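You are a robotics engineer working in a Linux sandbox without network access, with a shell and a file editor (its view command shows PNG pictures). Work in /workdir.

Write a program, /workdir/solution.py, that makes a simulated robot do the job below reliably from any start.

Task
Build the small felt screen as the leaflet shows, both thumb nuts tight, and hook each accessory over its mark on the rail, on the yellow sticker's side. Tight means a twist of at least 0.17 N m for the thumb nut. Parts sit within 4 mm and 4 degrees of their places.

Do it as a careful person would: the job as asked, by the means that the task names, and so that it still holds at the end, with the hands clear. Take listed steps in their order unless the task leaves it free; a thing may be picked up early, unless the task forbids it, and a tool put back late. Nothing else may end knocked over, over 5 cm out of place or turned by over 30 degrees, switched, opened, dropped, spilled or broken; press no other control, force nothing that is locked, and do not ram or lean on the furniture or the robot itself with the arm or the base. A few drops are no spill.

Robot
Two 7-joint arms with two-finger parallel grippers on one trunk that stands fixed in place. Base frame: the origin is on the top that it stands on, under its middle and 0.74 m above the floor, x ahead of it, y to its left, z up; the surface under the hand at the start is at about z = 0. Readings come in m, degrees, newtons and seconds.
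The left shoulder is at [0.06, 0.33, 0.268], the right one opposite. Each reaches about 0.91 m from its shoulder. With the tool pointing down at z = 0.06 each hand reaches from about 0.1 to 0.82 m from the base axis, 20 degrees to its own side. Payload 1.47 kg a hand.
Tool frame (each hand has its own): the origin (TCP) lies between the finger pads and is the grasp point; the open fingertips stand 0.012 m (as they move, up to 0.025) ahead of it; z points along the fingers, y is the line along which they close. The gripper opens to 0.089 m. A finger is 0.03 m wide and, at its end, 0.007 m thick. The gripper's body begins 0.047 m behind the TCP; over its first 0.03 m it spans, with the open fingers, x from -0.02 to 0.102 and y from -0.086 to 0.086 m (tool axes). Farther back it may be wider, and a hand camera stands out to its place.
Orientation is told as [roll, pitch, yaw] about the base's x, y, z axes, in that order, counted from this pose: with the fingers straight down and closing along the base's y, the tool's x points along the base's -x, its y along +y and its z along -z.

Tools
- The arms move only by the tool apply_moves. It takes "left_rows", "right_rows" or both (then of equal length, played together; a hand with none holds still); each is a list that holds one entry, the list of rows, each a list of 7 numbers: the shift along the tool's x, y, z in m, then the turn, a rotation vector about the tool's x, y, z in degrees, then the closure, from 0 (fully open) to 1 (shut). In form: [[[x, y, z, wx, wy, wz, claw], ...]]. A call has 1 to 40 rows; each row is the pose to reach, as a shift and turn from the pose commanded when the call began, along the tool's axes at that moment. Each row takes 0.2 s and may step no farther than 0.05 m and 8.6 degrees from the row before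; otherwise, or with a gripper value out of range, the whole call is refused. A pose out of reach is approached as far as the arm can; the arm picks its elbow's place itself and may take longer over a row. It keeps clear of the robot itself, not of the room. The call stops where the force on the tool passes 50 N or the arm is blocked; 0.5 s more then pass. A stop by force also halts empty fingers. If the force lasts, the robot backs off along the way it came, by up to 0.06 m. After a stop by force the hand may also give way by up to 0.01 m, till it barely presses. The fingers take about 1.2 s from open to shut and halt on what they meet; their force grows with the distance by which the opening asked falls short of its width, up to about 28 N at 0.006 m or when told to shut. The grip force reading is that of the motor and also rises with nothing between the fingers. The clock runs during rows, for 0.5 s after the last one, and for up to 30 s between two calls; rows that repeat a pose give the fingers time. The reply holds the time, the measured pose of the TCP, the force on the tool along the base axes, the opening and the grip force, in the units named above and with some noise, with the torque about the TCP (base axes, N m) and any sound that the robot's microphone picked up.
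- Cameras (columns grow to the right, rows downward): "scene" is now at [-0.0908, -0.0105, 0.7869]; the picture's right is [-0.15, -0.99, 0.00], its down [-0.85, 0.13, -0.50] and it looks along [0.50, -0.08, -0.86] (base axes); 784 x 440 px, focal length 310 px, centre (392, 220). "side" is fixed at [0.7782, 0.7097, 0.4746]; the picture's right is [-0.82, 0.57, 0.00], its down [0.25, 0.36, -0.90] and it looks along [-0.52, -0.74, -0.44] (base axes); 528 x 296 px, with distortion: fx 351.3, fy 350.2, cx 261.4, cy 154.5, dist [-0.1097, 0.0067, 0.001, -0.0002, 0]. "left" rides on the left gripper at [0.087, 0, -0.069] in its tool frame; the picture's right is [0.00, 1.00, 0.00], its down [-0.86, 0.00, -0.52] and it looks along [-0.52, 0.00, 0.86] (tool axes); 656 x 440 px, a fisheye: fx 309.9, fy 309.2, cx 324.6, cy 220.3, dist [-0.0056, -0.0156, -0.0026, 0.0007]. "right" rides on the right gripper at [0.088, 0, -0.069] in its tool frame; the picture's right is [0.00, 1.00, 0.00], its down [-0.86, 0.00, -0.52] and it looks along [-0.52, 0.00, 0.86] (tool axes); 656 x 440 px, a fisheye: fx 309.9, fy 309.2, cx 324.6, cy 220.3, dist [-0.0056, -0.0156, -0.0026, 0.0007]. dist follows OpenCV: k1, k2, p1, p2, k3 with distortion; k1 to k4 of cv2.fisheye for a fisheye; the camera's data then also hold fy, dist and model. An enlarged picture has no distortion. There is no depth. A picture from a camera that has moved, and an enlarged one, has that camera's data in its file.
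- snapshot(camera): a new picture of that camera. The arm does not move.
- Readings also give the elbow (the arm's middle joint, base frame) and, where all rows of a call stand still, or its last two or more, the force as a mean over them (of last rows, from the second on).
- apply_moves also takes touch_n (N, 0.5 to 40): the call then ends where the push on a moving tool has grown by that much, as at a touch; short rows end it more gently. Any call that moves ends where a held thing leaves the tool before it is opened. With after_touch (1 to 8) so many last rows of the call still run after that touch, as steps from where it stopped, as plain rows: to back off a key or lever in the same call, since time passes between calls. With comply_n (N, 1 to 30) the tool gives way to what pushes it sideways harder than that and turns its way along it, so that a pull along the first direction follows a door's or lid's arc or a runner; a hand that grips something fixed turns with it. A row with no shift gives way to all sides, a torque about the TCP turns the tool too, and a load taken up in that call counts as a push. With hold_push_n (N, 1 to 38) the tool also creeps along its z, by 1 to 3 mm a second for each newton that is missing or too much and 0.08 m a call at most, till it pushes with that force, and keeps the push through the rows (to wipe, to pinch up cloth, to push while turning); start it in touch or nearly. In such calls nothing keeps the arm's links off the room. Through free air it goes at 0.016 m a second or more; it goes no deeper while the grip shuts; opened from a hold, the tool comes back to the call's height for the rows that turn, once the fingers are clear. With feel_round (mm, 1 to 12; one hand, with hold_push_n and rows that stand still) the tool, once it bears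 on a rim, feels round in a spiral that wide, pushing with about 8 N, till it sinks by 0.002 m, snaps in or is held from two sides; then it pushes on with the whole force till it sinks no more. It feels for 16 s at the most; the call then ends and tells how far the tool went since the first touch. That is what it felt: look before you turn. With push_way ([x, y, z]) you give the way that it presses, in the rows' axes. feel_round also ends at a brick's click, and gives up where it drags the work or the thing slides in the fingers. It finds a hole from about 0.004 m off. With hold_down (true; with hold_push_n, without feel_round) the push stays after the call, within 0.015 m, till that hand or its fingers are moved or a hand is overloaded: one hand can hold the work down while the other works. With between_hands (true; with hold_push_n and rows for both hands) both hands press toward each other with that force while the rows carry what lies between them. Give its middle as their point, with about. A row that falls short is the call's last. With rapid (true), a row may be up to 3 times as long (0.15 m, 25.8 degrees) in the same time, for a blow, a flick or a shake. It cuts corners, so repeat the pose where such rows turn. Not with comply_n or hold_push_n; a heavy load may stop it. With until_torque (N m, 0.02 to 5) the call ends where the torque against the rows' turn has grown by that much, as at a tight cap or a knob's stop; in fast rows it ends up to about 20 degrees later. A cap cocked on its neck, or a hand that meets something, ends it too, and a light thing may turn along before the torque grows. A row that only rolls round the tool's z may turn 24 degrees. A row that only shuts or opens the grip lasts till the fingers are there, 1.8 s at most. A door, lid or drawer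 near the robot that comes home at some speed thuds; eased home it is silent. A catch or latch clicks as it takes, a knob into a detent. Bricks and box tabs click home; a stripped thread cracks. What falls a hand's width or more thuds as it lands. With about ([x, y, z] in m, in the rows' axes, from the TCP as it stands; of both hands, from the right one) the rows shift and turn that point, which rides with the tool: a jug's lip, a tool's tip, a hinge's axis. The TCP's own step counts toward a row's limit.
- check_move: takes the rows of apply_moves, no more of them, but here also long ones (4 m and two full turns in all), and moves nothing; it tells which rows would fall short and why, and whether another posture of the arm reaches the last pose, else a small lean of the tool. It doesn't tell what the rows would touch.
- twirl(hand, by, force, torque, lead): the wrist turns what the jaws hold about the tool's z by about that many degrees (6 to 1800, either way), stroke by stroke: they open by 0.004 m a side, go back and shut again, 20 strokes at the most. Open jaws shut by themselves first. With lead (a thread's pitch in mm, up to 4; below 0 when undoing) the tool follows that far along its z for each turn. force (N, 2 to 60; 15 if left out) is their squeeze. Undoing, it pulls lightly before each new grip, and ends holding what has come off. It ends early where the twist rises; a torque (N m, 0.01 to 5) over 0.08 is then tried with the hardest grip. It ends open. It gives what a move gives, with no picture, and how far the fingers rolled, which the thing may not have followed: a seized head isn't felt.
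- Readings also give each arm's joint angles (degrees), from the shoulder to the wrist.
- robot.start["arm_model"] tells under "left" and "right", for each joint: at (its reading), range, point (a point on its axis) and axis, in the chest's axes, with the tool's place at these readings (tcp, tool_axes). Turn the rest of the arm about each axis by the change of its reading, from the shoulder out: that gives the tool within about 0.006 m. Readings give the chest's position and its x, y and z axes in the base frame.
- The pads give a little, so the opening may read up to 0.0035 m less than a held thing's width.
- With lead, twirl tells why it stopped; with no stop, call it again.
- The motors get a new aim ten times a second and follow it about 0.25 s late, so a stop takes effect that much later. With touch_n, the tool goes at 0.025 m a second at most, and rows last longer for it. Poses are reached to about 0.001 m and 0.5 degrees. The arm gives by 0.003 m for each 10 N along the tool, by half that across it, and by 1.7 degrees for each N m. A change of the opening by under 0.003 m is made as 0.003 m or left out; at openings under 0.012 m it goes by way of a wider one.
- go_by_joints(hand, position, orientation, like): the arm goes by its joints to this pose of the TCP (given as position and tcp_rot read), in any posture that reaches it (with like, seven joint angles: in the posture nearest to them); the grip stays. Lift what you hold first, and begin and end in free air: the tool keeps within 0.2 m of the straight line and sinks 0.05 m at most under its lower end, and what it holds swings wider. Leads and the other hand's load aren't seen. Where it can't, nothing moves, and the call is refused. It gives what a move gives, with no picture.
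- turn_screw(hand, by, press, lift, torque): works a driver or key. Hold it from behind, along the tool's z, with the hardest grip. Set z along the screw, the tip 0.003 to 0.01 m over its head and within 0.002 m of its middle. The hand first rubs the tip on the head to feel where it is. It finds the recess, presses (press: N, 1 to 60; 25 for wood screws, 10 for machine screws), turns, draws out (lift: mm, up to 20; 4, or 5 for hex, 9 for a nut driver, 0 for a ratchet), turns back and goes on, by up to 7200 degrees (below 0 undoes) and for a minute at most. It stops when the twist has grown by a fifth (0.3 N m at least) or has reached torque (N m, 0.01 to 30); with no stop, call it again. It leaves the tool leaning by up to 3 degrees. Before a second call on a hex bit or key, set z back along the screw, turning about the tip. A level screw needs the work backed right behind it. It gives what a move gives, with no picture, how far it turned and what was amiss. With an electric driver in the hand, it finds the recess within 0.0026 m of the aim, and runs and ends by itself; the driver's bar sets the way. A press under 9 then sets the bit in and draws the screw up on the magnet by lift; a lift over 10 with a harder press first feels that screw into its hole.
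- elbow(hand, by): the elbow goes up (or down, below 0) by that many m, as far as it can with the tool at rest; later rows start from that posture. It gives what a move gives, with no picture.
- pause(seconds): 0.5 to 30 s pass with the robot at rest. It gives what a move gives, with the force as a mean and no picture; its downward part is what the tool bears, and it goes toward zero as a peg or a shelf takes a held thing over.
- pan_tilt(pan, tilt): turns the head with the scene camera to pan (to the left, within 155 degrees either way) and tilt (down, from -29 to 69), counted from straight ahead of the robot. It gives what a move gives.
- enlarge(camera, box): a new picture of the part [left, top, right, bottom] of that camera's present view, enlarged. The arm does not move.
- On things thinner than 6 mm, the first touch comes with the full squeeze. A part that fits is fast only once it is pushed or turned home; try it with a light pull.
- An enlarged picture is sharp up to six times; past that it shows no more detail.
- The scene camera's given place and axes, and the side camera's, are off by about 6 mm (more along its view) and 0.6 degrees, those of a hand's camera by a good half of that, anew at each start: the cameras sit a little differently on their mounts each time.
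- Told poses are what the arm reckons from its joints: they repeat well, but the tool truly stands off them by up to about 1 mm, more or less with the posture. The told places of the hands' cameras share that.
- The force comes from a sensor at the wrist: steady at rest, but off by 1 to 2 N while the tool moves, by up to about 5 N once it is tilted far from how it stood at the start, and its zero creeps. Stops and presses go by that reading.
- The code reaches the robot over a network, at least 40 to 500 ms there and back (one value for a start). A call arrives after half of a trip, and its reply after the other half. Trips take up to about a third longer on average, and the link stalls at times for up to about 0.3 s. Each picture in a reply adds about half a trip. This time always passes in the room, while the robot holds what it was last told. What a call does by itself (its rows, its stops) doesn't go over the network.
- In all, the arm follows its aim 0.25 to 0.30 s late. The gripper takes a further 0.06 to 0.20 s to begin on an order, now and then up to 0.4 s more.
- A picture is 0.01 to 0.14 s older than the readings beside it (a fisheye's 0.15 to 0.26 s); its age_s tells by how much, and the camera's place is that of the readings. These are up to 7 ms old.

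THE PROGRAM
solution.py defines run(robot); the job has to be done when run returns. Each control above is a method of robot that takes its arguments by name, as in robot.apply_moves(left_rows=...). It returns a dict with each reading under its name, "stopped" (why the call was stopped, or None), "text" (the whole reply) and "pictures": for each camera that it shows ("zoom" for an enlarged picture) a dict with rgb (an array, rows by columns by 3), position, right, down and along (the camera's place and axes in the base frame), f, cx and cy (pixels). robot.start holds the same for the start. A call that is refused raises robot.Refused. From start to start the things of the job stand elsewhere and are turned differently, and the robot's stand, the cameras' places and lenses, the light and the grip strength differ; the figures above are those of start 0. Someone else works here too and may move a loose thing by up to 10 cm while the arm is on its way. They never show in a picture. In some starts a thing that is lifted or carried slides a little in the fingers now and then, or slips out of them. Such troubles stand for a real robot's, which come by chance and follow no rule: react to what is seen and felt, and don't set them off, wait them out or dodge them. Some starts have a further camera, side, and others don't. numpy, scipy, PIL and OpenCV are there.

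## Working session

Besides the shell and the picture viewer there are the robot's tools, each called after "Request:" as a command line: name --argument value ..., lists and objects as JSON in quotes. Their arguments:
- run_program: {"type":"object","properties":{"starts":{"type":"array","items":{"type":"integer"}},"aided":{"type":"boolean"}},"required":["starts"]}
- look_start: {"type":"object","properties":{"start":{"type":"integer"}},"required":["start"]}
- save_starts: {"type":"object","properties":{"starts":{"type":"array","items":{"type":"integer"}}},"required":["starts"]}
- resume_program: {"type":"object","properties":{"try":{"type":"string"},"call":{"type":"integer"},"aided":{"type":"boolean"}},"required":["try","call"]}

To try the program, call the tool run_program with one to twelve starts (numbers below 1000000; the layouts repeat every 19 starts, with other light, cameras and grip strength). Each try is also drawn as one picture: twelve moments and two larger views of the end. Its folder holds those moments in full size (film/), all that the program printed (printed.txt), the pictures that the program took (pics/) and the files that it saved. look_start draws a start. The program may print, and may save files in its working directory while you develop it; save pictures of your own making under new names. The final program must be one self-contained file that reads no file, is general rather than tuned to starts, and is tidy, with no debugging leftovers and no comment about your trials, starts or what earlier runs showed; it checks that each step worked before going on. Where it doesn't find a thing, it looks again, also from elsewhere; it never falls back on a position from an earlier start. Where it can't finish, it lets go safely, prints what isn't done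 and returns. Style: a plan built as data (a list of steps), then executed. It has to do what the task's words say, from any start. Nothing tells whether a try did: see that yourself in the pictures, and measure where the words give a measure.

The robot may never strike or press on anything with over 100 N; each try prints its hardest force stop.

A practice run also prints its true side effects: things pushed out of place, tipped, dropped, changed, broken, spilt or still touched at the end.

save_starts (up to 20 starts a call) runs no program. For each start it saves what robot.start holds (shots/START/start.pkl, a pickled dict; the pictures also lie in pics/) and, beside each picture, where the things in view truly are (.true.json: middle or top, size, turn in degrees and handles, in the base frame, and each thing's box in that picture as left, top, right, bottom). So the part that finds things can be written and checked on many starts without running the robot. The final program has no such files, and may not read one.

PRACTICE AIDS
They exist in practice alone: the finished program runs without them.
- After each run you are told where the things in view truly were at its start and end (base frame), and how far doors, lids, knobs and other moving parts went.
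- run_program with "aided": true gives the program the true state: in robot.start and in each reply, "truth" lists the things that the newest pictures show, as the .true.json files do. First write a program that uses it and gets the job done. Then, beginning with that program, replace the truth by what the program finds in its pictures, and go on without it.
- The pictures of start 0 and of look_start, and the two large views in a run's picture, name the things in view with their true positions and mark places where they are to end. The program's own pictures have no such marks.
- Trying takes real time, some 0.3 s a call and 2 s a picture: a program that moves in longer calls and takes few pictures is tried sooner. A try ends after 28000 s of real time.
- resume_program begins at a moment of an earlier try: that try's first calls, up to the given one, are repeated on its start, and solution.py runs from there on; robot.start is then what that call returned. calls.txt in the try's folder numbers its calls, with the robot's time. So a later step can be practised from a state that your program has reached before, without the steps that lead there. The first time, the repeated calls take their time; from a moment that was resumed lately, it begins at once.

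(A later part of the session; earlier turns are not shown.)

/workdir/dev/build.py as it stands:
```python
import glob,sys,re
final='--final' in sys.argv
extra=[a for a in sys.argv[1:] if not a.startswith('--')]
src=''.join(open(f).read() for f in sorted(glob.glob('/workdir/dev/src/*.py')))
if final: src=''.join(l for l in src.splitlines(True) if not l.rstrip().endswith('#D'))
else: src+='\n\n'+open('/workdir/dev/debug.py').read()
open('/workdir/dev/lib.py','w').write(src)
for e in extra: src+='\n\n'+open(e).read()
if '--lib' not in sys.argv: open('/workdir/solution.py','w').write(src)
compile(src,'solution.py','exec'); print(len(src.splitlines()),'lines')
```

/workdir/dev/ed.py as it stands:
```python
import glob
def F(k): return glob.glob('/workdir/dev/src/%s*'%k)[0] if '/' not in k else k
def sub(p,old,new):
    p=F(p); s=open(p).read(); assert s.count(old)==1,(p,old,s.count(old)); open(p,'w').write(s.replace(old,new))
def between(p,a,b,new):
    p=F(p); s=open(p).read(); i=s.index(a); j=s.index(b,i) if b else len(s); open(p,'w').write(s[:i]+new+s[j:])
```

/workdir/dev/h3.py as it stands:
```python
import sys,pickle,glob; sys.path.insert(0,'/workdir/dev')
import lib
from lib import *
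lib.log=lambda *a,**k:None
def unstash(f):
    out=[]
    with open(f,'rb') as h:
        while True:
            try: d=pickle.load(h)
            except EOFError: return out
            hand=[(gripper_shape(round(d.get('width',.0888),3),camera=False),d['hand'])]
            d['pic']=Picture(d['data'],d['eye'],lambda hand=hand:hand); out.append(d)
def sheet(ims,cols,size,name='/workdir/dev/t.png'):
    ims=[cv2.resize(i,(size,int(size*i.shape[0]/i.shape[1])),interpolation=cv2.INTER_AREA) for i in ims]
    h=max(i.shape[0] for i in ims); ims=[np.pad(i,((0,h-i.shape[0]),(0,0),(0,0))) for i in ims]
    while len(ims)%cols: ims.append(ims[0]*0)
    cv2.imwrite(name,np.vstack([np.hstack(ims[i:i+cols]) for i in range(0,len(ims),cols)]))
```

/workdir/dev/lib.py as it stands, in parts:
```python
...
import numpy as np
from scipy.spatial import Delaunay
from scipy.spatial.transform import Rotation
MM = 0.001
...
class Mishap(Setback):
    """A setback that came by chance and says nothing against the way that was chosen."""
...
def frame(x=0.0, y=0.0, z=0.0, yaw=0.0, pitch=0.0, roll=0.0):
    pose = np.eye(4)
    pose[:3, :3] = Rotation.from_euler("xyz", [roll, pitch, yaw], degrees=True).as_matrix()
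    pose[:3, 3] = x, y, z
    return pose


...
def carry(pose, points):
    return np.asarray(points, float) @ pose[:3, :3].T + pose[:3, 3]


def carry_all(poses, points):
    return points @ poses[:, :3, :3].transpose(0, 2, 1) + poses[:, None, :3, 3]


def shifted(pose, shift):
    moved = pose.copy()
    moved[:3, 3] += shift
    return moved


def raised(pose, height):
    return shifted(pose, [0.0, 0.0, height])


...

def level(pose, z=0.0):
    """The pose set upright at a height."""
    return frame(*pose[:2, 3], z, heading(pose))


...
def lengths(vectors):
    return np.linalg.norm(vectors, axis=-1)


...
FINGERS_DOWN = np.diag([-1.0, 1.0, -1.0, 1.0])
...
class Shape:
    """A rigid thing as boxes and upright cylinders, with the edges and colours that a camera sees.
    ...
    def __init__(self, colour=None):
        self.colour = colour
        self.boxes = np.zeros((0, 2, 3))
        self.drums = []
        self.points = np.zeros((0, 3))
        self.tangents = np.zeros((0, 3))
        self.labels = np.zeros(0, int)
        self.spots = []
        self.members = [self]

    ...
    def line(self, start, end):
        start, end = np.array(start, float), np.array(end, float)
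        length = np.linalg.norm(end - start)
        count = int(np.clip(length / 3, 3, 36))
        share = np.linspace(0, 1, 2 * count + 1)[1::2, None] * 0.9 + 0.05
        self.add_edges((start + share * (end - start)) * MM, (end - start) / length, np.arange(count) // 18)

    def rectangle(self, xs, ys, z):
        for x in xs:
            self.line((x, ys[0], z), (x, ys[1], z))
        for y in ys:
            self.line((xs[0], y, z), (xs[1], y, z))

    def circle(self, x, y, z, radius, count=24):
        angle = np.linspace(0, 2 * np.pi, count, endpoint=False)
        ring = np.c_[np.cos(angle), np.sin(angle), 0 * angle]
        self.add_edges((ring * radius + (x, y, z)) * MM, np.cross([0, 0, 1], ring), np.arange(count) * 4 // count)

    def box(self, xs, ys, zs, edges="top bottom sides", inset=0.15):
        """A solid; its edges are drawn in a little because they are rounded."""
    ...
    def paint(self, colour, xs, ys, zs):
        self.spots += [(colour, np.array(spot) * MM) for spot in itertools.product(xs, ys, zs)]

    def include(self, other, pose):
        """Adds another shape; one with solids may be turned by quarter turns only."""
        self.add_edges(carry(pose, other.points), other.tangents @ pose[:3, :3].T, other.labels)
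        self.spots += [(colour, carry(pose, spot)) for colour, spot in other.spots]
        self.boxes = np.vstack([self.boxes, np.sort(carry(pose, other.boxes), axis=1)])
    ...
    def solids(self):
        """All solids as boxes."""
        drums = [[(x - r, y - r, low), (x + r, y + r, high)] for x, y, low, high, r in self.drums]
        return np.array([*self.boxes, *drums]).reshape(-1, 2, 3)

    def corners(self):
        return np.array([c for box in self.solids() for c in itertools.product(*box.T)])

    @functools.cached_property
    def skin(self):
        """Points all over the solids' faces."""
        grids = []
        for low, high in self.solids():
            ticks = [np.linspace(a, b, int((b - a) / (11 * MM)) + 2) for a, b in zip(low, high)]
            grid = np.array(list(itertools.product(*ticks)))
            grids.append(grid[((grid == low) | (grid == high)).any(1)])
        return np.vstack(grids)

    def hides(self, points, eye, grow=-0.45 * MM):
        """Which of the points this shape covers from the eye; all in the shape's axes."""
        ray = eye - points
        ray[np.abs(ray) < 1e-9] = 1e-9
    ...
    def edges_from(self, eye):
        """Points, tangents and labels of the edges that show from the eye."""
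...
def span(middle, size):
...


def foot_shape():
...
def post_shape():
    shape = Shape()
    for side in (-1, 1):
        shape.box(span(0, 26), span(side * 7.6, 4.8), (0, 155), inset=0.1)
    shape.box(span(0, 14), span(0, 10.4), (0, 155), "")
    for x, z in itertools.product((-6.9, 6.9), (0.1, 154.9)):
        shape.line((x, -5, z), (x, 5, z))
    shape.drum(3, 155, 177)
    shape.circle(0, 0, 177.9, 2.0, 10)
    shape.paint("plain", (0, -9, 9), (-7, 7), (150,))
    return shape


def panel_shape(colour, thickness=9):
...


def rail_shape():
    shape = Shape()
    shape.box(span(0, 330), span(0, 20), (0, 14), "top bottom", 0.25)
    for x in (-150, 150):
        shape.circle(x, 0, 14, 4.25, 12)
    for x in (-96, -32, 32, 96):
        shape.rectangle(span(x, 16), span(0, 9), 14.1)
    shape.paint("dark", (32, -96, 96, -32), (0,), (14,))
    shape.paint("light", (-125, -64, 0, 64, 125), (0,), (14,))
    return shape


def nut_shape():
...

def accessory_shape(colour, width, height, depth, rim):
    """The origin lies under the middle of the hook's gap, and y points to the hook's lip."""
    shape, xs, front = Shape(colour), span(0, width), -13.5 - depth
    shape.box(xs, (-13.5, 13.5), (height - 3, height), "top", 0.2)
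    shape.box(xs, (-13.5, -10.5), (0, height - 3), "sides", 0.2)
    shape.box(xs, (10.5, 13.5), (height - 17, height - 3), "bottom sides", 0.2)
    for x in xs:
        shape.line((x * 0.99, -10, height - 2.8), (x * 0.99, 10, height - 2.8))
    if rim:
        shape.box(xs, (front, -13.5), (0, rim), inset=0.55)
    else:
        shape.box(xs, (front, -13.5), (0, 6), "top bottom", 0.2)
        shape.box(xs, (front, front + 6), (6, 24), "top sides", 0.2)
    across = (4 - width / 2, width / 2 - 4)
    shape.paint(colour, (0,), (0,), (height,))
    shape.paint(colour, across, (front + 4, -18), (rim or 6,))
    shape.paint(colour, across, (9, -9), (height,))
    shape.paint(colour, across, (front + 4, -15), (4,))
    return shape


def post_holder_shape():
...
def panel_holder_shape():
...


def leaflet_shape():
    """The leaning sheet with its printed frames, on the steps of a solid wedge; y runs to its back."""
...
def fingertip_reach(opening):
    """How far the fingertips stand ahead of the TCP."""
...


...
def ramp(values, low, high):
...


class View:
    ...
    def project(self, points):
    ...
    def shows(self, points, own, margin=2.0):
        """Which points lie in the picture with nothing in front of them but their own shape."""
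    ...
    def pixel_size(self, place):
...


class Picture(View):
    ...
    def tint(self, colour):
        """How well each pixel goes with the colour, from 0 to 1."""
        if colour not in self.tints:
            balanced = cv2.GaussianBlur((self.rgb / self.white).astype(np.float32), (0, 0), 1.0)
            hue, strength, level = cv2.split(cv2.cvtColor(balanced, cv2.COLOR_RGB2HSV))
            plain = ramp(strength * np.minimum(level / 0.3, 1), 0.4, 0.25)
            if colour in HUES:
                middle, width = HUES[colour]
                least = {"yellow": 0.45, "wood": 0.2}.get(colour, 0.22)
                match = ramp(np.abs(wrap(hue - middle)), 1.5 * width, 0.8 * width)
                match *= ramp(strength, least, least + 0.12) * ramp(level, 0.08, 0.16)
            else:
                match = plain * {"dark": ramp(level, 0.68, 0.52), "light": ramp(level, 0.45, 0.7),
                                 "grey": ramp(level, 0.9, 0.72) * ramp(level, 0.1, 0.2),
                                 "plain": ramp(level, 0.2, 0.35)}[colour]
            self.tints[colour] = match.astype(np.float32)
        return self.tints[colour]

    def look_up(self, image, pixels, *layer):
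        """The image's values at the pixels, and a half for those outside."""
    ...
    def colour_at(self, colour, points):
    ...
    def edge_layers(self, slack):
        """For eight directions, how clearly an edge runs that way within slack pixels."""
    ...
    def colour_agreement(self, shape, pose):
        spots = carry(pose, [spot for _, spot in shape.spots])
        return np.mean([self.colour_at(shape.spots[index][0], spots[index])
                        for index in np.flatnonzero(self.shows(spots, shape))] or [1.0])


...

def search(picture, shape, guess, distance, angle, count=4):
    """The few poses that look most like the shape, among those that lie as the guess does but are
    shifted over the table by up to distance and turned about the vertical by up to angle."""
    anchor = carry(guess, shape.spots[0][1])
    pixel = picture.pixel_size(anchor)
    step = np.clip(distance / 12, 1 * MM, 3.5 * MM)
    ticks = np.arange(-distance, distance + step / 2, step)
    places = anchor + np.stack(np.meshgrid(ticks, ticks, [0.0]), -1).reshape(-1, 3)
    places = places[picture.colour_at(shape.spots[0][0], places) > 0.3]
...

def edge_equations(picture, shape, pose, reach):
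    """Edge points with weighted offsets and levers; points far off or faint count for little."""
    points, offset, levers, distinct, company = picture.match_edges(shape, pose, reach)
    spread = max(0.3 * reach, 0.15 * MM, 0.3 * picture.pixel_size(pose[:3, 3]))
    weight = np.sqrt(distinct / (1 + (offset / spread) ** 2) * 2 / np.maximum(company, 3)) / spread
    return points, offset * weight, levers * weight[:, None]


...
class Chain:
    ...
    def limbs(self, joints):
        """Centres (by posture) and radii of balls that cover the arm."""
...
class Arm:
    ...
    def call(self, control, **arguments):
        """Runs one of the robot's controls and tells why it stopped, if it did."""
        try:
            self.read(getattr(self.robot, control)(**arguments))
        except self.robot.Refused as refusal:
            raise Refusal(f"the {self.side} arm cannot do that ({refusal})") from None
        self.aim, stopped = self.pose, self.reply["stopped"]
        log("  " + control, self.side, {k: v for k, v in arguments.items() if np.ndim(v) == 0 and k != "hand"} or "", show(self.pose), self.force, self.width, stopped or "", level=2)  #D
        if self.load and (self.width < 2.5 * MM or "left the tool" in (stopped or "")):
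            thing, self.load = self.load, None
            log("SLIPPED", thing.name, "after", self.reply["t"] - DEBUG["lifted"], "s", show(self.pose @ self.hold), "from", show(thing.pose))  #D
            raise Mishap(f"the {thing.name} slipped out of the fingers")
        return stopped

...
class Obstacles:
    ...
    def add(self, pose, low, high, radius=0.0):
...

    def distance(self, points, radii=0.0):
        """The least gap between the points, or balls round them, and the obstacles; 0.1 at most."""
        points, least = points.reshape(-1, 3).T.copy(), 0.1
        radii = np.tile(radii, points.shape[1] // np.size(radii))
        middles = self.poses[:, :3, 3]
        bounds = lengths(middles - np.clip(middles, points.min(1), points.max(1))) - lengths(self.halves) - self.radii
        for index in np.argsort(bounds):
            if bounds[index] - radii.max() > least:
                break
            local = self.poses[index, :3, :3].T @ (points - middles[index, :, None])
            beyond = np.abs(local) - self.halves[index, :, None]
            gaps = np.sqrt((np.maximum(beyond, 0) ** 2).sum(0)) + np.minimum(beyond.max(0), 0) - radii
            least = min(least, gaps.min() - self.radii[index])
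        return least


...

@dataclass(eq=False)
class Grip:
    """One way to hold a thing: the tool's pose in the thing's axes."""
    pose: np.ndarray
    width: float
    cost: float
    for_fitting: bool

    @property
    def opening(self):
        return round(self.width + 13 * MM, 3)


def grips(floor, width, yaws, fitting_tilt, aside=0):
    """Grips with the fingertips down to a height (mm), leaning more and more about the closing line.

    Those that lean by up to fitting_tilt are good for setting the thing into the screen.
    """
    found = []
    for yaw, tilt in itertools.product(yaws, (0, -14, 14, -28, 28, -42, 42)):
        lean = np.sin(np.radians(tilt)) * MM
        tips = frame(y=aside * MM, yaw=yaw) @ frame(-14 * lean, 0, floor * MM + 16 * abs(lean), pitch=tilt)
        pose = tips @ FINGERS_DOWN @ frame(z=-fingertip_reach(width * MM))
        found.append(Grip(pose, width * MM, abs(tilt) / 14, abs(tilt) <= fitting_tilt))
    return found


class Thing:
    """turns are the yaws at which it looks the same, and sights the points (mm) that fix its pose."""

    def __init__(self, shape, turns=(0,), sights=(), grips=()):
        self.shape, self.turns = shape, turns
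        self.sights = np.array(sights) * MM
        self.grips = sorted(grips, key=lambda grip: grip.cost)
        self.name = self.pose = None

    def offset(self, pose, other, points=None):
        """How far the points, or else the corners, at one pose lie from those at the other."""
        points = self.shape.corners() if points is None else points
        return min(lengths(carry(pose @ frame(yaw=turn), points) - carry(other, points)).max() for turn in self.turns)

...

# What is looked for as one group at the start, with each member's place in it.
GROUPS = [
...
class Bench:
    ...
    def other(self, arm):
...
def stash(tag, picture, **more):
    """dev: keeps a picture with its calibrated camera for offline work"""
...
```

View /workdir/dev/t.png

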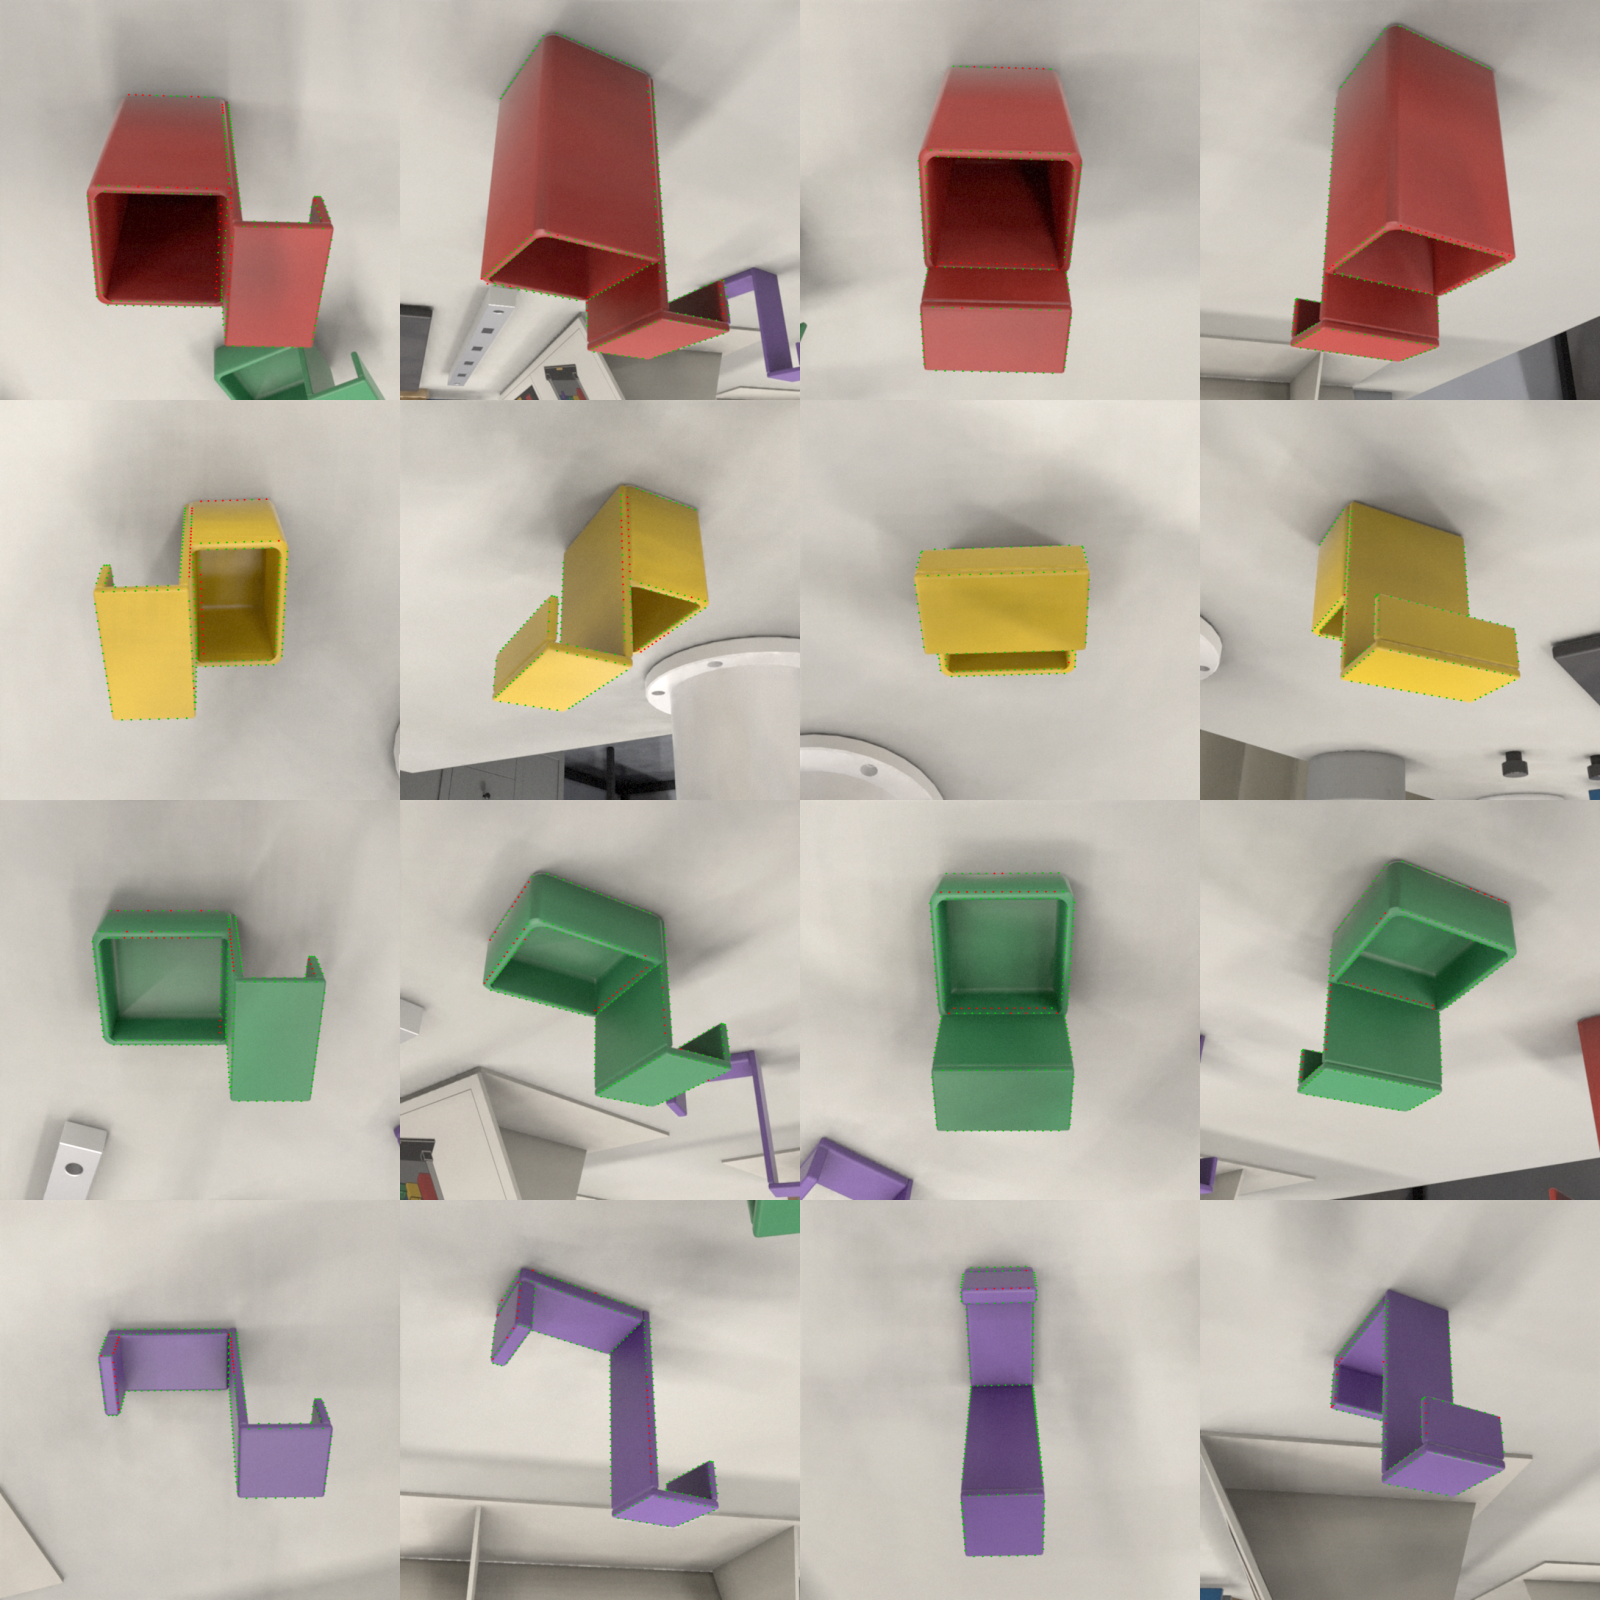

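```bash
cd /workdir; sed -n '/TAKE rail/,/TAKE pen/p' runs/026_start14/log.txt | grep -E "^(site|screen|twirl|felt|home|against|CONFIRM|TAKE)| TRUE (top|groo)" | sed -E 's/stopped.*(torque asked)/\1/' | cut -c1-150; python3 -c "import scipy,numpy,cv2;print(scipy.__version__,numpy.__version__,cv2.__version__)"
```

```text
TAKE rail right 0.5 (0.0 0.0 27.2 | 180.00 0.00 180.00)
 TRUE top rail [370, -194, 220, -93, 0] call 338
screen 0.66 (0.1 0.2 -0.5 | -0.10 -0.10 -0.12) z -0.26
site (0.1 -0.3 0.1 | 0.09 -0.04 0.09)
home (0.2 -0.3 0.2 | -0.40 -0.00 -0.24) [-0.5, -0.5, -1.9] True
 TRUE top rail [326, -111, 172, -94, 0] call 367
screen 0.73 (-0.5 -0.1 0.6 | -0.00 -0.02 -0.05) z 0.38
CONFIRM rail 0.99 0.26 (0.0 0.0 0.2 | 0.89 0.01 -0.06)
TAKE second nut right 0.91 (0.0 0.0 31.1 | 180.00 0.00 -150.00)
screen 0.81 (-0.5 -0.7 0.4 | -0.00 -0.03 0.13) z 0.75
site (0.1 -0.1 0.0 | 0.03 0.01 -0.00)
screen 0.79 (0.0 0.2 -0.3 | -0.09 -0.02 -0.01) z 0.49
site (-0.3 -0.1 0.0 | 0.04 0.02 -0.00)
home (-0.1 -0.1 5.4 | 0.24 0.07 -0.08) [-0.3, -0.9, 0.3] True
twirl 1080.0 None (0.5 -1.2 32.7 | -0.90 0.40 -150.78) 0.0361
twirl 1980.0 None (-0.4 -1.3 31.1 | -0.60 0.00 -151.18) 0.0361
twirl 2163.0 the twist at the wrist rose to the torque asked for (0.2 0.4 30.1 | 0.00 -0.10 -2.28) 0.0361
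 TRUE top rail [328, -111, 172, -93, 0] call 406
screen 0.79 (0.4 0.3 -0.4 | 0.06 -0.09 -0.01) z 0.12
CONFIRM second nut 0.9 0.32 (0.1 -0.1 -0.3 | 0.45 0.01 0.00)
TAKE first nut right 2.0 (2.6 -4.5 35.7 | 180.00 28.00 -60.00)
TAKE first nut right 0.91 (0.0 0.0 31.1 | 180.00 0.00 180.00)
screen 0.48 (0.3 1.0 -0.0 | -0.18 0.11 0.11) z 0.86
site (0.7 1.4 -0.1 | -0.39 -0.00 0.02)
screen 0.56 (-0.0 0.6 0.1 | 0.05 0.03 0.14) z 0.96
site (0.3 1.1 -0.0 | -0.47 -0.01 0.01)
home (0.0 1.0 5.1 | 0.23 0.17 -0.18) [-1.2, -0.5, 0.6] True
twirl 990.0 None (1.0 1.1 34.0 | 0.20 -0.20 -90.43) 0.0361
twirl 1890.0 None (1.2 2.0 32.4 | -0.10 -0.30 -90.73) 0.0363
twirl 2148.0 the twist at the wrist rose to the torque asked for (1.0 2.1 31.4 | -0.20 -0.20 47.97) 0.0363
screen 0.79 (-0.2 -0.7 -0.6 | -0.10 -0.03 -0.19) z 0.37
CONFIRM first nut 0.94 0.51 (-0.3 -0.4 -0.2 | -0.19 -0.08 0.00)
TAKE card pocket left 1.33 (0.0 0.0 79.0 | 180.00 0.00 180.00)
screen 0.9 (-0.5 -0.6 0.1 | 0.14 0.02 -0.32) z 0.39
site (-0.0 0.4 0.0 | 0.01 -0.01 0.04)
screen 0.92 (-0.1 0.1 0.3 | -0.04 -0.06 -0.10) z 0.69
site (-0.0 0.3 0.0 | 0.02 -0.00 0.08)
against [-1.62, -0.4, -0.35]
home (-0.9 0.8 0.0 | -0.12 0.29 0.23) [-1.1, -0.1, 0.7] True
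screen 0.59 (-0.1 1.1 0.4 | -0.05 0.09 0.05) z 1.05
CONFIRM card pocket 0.73 0.86 (-0.8 0.1 0.3 | 2.57 -0.48 0.02)
TAKE pen cup left 4.5 (-5.2 0.0 108.6 | 180.00 28.00 180.00)
1.16.1 2.3.5 4.12.0
```

```bash
cd /workdir; rm -rf dev/src_v2; cp -r dev/src dev/src_v2
cd dev; python3 - <<'EOF'
from ed import *
# ---- geometry
sub('10','from scipy.spatial import Delaunay','from scipy.spatial import ConvexHull, Delaunay')
sub('10','''def level(pose, z=0.0):''','''def tilt(pose):
    """The angle between the pose's z axis and straight up."""
    return np.degrees(np.arccos(np.clip(pose[2, 2], -1, 1)))


def level(pose, z=0.0):''')
# ---- shapes
sub('20','''        self.spots = []
''','''        self.spots, self.marks = [], []
''')
sub('20','''        self.spots += [(colour, np.array(spot) * MM) for spot in itertools.product(xs, ys, zs)]
''','''        self.spots += [(colour, np.array(spot) * MM) for spot in itertools.product(xs, ys, zs)]

    def spots_at(self, pose):
        """The colours and places of the spots; marks show only while the top is up."""
        return self.marks + self.spots if tilt(pose) < 40 else self.spots
''')
sub('20','''    @functools.cached_property
    def skin(self):''','''    @functools.cached_property
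    def middle(self):
        return (self.corners().min(0) + self.corners().max(0)) / 2

    @functools.cached_property
    def skin(self):''')
sub('20','''    shape.paint("plain", (0, -9, 9), (-7, 7), (150,))
''','''    shape.paint("edged", (0,), (0,), (150, 20, 85, 52, 118))
    shape.paint("plain", (-9, 9), (-7, 7), (150,))
''')
sub('20','''    shape.paint("dark", (32, -96, 96, -32), (0,), (14,))
    shape.paint("light", (-125, -64, 0, 64, 125), (0,), (14,))
''','''    shape.marks = [("dark", np.array([x, 0, 14]) * MM) for x in (32, -96, 96, -32)]
    shape.paint("edged", (160, -160, 0, 80, -80), (0,), (7,))
    shape.paint("light", (-125, -64, 0, 64, 125), (0,), (14,))
''')
sub('20','''    shape.box(span(0, 330), span(0, 20), (0, 14), "top bottom", 0.25)
    for x in (-150, 150):
        shape.circle(x, 0, 14, 4.25, 12)
''','''    shape.box(span(0, 330), span(0, 20), (0, 14), inset=0.25)
    for x, z in itertools.product((-150, 150), (0, 14)):
        shape.circle(x, 0, z, 4.25, 12)
''')
between('20','def accessory_shape','    across = (4','''def accessory_shape(colour, width, height, depth, rim):
    """The origin lies under the middle of the hook's gap, and y points to the hook's lip."""
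    shape, xs, front = Shape(colour), span(0, width - 2 if rim else width), -13.9 - depth
    shape.box(xs, (-13.5, 13.5), (height - 3, height), "top", 0.2)
    shape.box(xs, (-13.5, -10.5), (0, height - 3), "sides", 0.2)
    shape.box(xs, (10.5, 13.5), (height - 17, height - 3), "bottom sides", 0.2)
    for x in xs:
        shape.line((x * 0.99, -10, height - 2.8), (x * 0.99, 10, height - 2.8))
    if rim:
        shape.box(span(0, width), (front, -13.5), (0, rim), "top bottom")
        shape.rectangle(span(0, width - 4.6), (front + 2.3, -15.8), rim - 0.2)
        for x in span(0, width - 0.8):
            shape.line((x, front + 0.4, 0), (x, front + 0.4, rim))
    else:
        shape.box(span(0, width - 2), (front + 5.5, -13.5), (0, 5.5), "top bottom", 0.2)
        shape.box(xs, (front, front + 5.5), (0, 24.3), inset=0.2)
''')
# ---- vision
sub('30','''        if colour not in self.tints:
            balanced''','''        if colour == "edged" and colour not in self.tints:
            plain = self.edge_layers(1).max(0) < 0.4
            table = self.eye[2, 3] / max(-self.eye[2, 2], 0.5) / self.focal[0]
            self.tints[colour] = ramp(cv2.distanceTransform(np.uint8(plain), cv2.DIST_L2, 3) * table, 20 * MM, 12 * MM)
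        if colour not in self.tints:
            balanced''')
sub('30','''        spots = carry(pose, [spot for _, spot in shape.spots])
        return np.mean([self.colour_at(shape.spots[index][0], spots[index])
                        for index in np.flatnonzero(self.shows(spots, shape))] or [1.0])
''','''        colours, spots = zip(*shape.spots_at(pose))
        spots = carry(pose, spots)
        return np.mean([self.colour_at(colours[index], spots[index])
                        for index in np.flatnonzero(self.shows(spots, shape))] or [1.0])
''')
between('30','def search(','def edge_equations','''def search(picture, shape, guess, distance, angle):
    """The poses that look most like the shape, the best first, among those that lie as the guess
    does but are shifted over the table by up to distance and turned by up to angle."""
    (colour, spot), *spots = shape.spots_at(guess)
    anchor = carry(guess, spot)
    step = np.clip(distance / 12, 1 * MM, 3.5 * MM)
    ticks = np.arange(-distance, distance + step / 2, step)
    places = anchor + np.stack(np.meshgrid(ticks, ticks, [0.0]), -1).reshape(-1, 3)
    places = places[picture.colour_at(colour, places) > 0.3]
    if distance > 0.05:
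        places = places[picture.shows(places, shape) & (places[:, 0] > -0.05)]
    radius = lengths((carry(guess, shape.points) - anchor)[:, :2]).max()
    turns = np.linspace(-angle, angle, 2 * int(np.radians(angle) * radius / step / 1.3) + 1)
    turned = np.array([frame(yaw=turn) @ shifted(guess, -anchor) for turn in turns])
    place, turn = np.indices((len(places), len(turns))).reshape(2, -1)
    misses = np.zeros(len(place))
    for index, (colour, spot) in enumerate(spots):
        misses += 1 - picture.colour_at(colour, places[place] + carry_all(turned, spot[None])[turn, 0])
        keep = misses < 1.2 + 0.3 * index
        place, turn, misses = place[keep], turn[keep], misses[keep]
    if not len(place):
        return
    keep = np.argsort(misses)[:200000]
    poses, misses = turned[turn[keep]], 0.5 * misses[keep] / len(spots)
    poses[:, :3, 3] += places[place[keep]]
    layers = picture.edge_layers(max(0.7 * step / picture.pixel_size(places.mean(0)), 1))
    for count in (16, 90):
        ratings = rate_edges(picture, layers, shape, poses, count) - misses
        keep = np.argsort(-ratings)[:6000]
        poses, misses, ratings = poses[keep], misses[keep], ratings[keep]
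    corners = carry_all(poses, shape.corners()[[0, -1]])
    while ratings.max() > 0:
        yield poses[ratings.argmax()]
        ratings[lengths(corners - corners[ratings.argmax()]).max(1) < 3.5 * step] = 0


def rate_edges(picture, layers, shape, poses, count):
    """How well the picture's edges go with the shape at each of many poses, judged by some points."""
    eyes = np.einsum("nji,nj->ni", poses[:, :3, :3], picture.eye[:3, 3] - poses[:, :3, 3])
    sides, ratings = np.rint(4 * eyes / lengths(eyes)[:, None]) @ (1, 10, 100), np.zeros(len(poses))
    for side in np.unique(sides):
        members = np.flatnonzero(sides == side)
        points, tangents, _ = shape.edges_from(eyes[members].mean(0))
        some = slice(None, None, len(points) // count + 1)
        pixels = picture.project(carry_all(poses[members], points[some]))
        way = picture.project(carry_all(poses[members], points[some] + 1e-4 * tangents[some])) - pixels
        direction = np.rint(np.arctan2(way[..., 1], way[..., 0]) * 8 / np.pi).astype(int) % 8
        ratings[members] = picture.look_up(layers, pixels, direction).mean(1)
    return ratings


''')
# ---- motion
sub('40','''            raise Mishap(f"the {thing.name} slipped out of the fingers")''','''            if lengths((self.pose @ self.hold - thing.pose)[:2, 3]) > 0.06:
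                thing.pose = level(self.pose @ self.hold)
            thing.lost = True
            raise Mishap(f"the {thing.name} slipped out of the fingers")''')
sub('40','''    def distance(self, points, radii=0.0):''','''    def add_limbs(self, chain, joints):
        centres, radii = chain.limbs(joints)
        for centre, radius in zip(centres[0], radii):
            self.add(frame(*centre), (0, 0, 0), (0, 0, 0), radius + 15 * MM)
        return self

    def distance(self, points, radii=0.0):''')
# ---- things
between('45','@dataclass(eq=False)','# What is looked for','''@dataclass(eq=False)
class Grip:
    """One way to hold a thing: the tool's pose in the thing's axes."""
    pose: np.ndarray
    width: float
    cost: float = 0.0
    for_fitting: bool = False

    @property
    def opening(self):
        return round(self.width + 13 * MM, 3)


def grips_from_above(floor, width, yaws, fitting_lean):
    """Grips with the fingertips down to a height (mm), leaning more and more about the closing line.

    Those that lean by up to fitting_lean are good for setting the thing into the screen.
    """
    for yaw, lean in itertools.product(yaws, (0, -14, 14, -28, 28)):
        share = np.sin(np.radians(lean)) * MM
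        tips = frame(yaw=yaw) @ frame(-14 * share, 0, floor * MM + 16 * abs(share), pitch=lean)
        pose = tips @ FINGERS_DOWN @ frame(z=-fingertip_reach(width * MM))
        yield Grip(pose, width * MM, 0.0, abs(lean) <= fitting_lean)


def grips_all_round(point, width, yaws=(0, 180), roll=0):
    """Grips on a point (mm) from all round the closing line, with more or less of the pads on it.

    The closing line is the thing's y axis, turned by yaw and roll.
    """
    for yaw, lean, depth, aside in itertools.product(yaws, range(0, 360, 15), (11, 6, 2), (0, -4, 4, -9, 9)):
        pinch = frame(*np.array(point) * MM, roll=roll) @ frame(yaw=yaw, pitch=lean) @ FINGERS_DOWN
        pose = pinch @ frame(aside * MM, 0, depth * MM - fingertip_reach(width * MM))
        yield Grip(pose, width * MM, 0.5 + (11 - depth) / 6 + abs(aside) / 8)


class Thing:
    """turns are the yaws at which it looks the same, sights the points (mm) that fix its pose, and
    tumbles the pitches and rolls at which it can lie on the table other than upright.

    pose is where it is or, while it is lost, where it most likely is.
    """

    def __init__(self, shape, turns=(0,), sights=(), tumbles=(), grips=()):
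        self.shape, self.turns = shape, turns
        self.sights = np.array(sights) * MM
        rests = sorted([frame(), *(frame(pitch=pitch, roll=roll) for pitch, roll in tumbles)], key=tilt)
        self.rests = [raised(rest, -carry(rest, shape.corners())[:, 2].min()) for rest in rests[1:]]
        self.rests.insert(0, frame())
        self.grips = sorted(itertools.chain(*grips), key=lambda grip: grip.cost)
        self.name, self.pose, self.lost = None, None, False

    def offset(self, pose, other, points=None):
        """How far the points, or else the corners, at one pose lie from those at the other."""
        points = self.shape.corners() if points is None else points
        return min(lengths(carry(pose @ frame(yaw=turn), points) - carry(other, points)).max() for turn in self.turns)

    def shows_yaw(self, pose):
        return len(self.turns) < 3 or abs(pose[2, 2]) < 0.9


def accessory(colour, width, height, depth, rim):
    shape = accessory_shape(colour, width, height, depth, rim)
    profile = ConvexHull(shape.corners()[:, 1:])
    rolls = [np.degrees(np.arctan2(-y, -z)) for (y, z, _), ends in zip(profile.equations, profile.simplices)
             if z > -0.99 and lengths(np.subtract(*profile.points[ends])) > 18 * MM]
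    return Thing(shape, sights=[(0, -10, height - 10)], tumbles=[(90, 0), (-90, 0), *((0, roll) for roll in rolls)],
                 grips=[grips_from_above(height - 14, 27, (0, 180), 28), grips_all_round((0, 0, height - 8), 27),
                        *(grips_all_round((0, -12, z), width - 1, (90, 270)) for z in (height - 12, height / 3))])


def panel(colour):
    return Thing(panel_shape(colour), (0, 180), [(-135, 0, 55), (135, 0, 55)], [(0, 90)],
                 [grips_from_above(38, 9, (0, 180), 14), *(grips_all_round((x, 0, 33), 66, roll=90) for x in (-65, 65))])


def rail():
    return Thing(rail_shape(), (0, 180), [(-135, 0, 14), (135, 0, 14)], [(0, 90), (0, 180)],
                 [grips_from_above(2, 20, (0, 180), 14),
                  *(grips_all_round((x, 0, 7), width, roll=roll) for x in (-35, 35, -70, 70) for width, roll in ((20, 0), (14, 90)))])


def post():
    sides = (20, (0, 180)), (26, (90, 270))
    return Thing(post_shape(), (0, 180), [(0, 0, 150)], [(0, 90), (90, 0)],
                 [*(grips_from_above(124, width, yaws, 28) for width, yaws in sides),
                  *(grips_all_round((0, 0, 138), width, yaws) for width, yaws in sides)])


def nut():
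    turns = range(0, 360, 30)
    return Thing(nut_shape(), turns, [(0, 0, 15)], [(0, 68), (0, 90), (0, 180)],
                 [grips_from_above(6, 25, turns, 0), grips_all_round((0, 0, 16), 25, turns)])


def make_things():
    things = {
        "leaflet": Thing(leaflet_shape()),
        "foot": Thing(foot_shape(), sights=[(-150, 12.5, 25), (150, 12.5, 25)]),
        "post holder": Thing(post_holder_shape(), (0, 180)),
        "panel holder": Thing(panel_holder_shape(), (0, 180)),
        "first post": post(),
        "second post": post(),
        "grey panel": panel("grey"),
        "blue panel": panel("blue"),
        "rail": rail(),
        "first nut": nut(),
        "second nut": nut(),
        "pen cup": accessory("red", 46, 93, 41, 75),
        "card pocket": accessory("yellow", 50, 68, 31, 40),
        "clip dish": accessory("green", 48, 53, 47, 20),
        "headset hook": accessory("purple", 26, 73, 48, 0),
    }
    for name, thing in things.items():
        thing.name = name
    return things


''')
EOF
python3 build.py --lib; python3 -c "
import time;t=time.time()
from lib import *
T=make_things();print(time.time()-t)
for k,t in T.items(): print(k,len(t.grips),[round(tilt(r)) for r in t.rests])"
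```

```text
1949 lines
2.0370821952819824
leaflet 0 [0]
foot 0 [0]
post holder 0 [0]
panel holder 0 [0]
first post 1460 [0, 90, 90]
second post 1460 [0, 90, 90]
grey panel 1450 [0, 90]
blue panel 1450 [0, 90]
rail 5770 [0, 90, 180]
first nut 4380 [0, 68, 90, 180]
second nut 4380 [0, 68, 90, 180]
pen cup 2170 [0, 72, 90, 90, 90, 157, 180]
card pocket 2170 [0, 65, 90, 90, 90, 138, 180]
clip dish 2170 [0, 56, 90, 90, 90, 145, 180]
headset hook 2170 [0, 67, 90, 90, 90, 135, 180]
```

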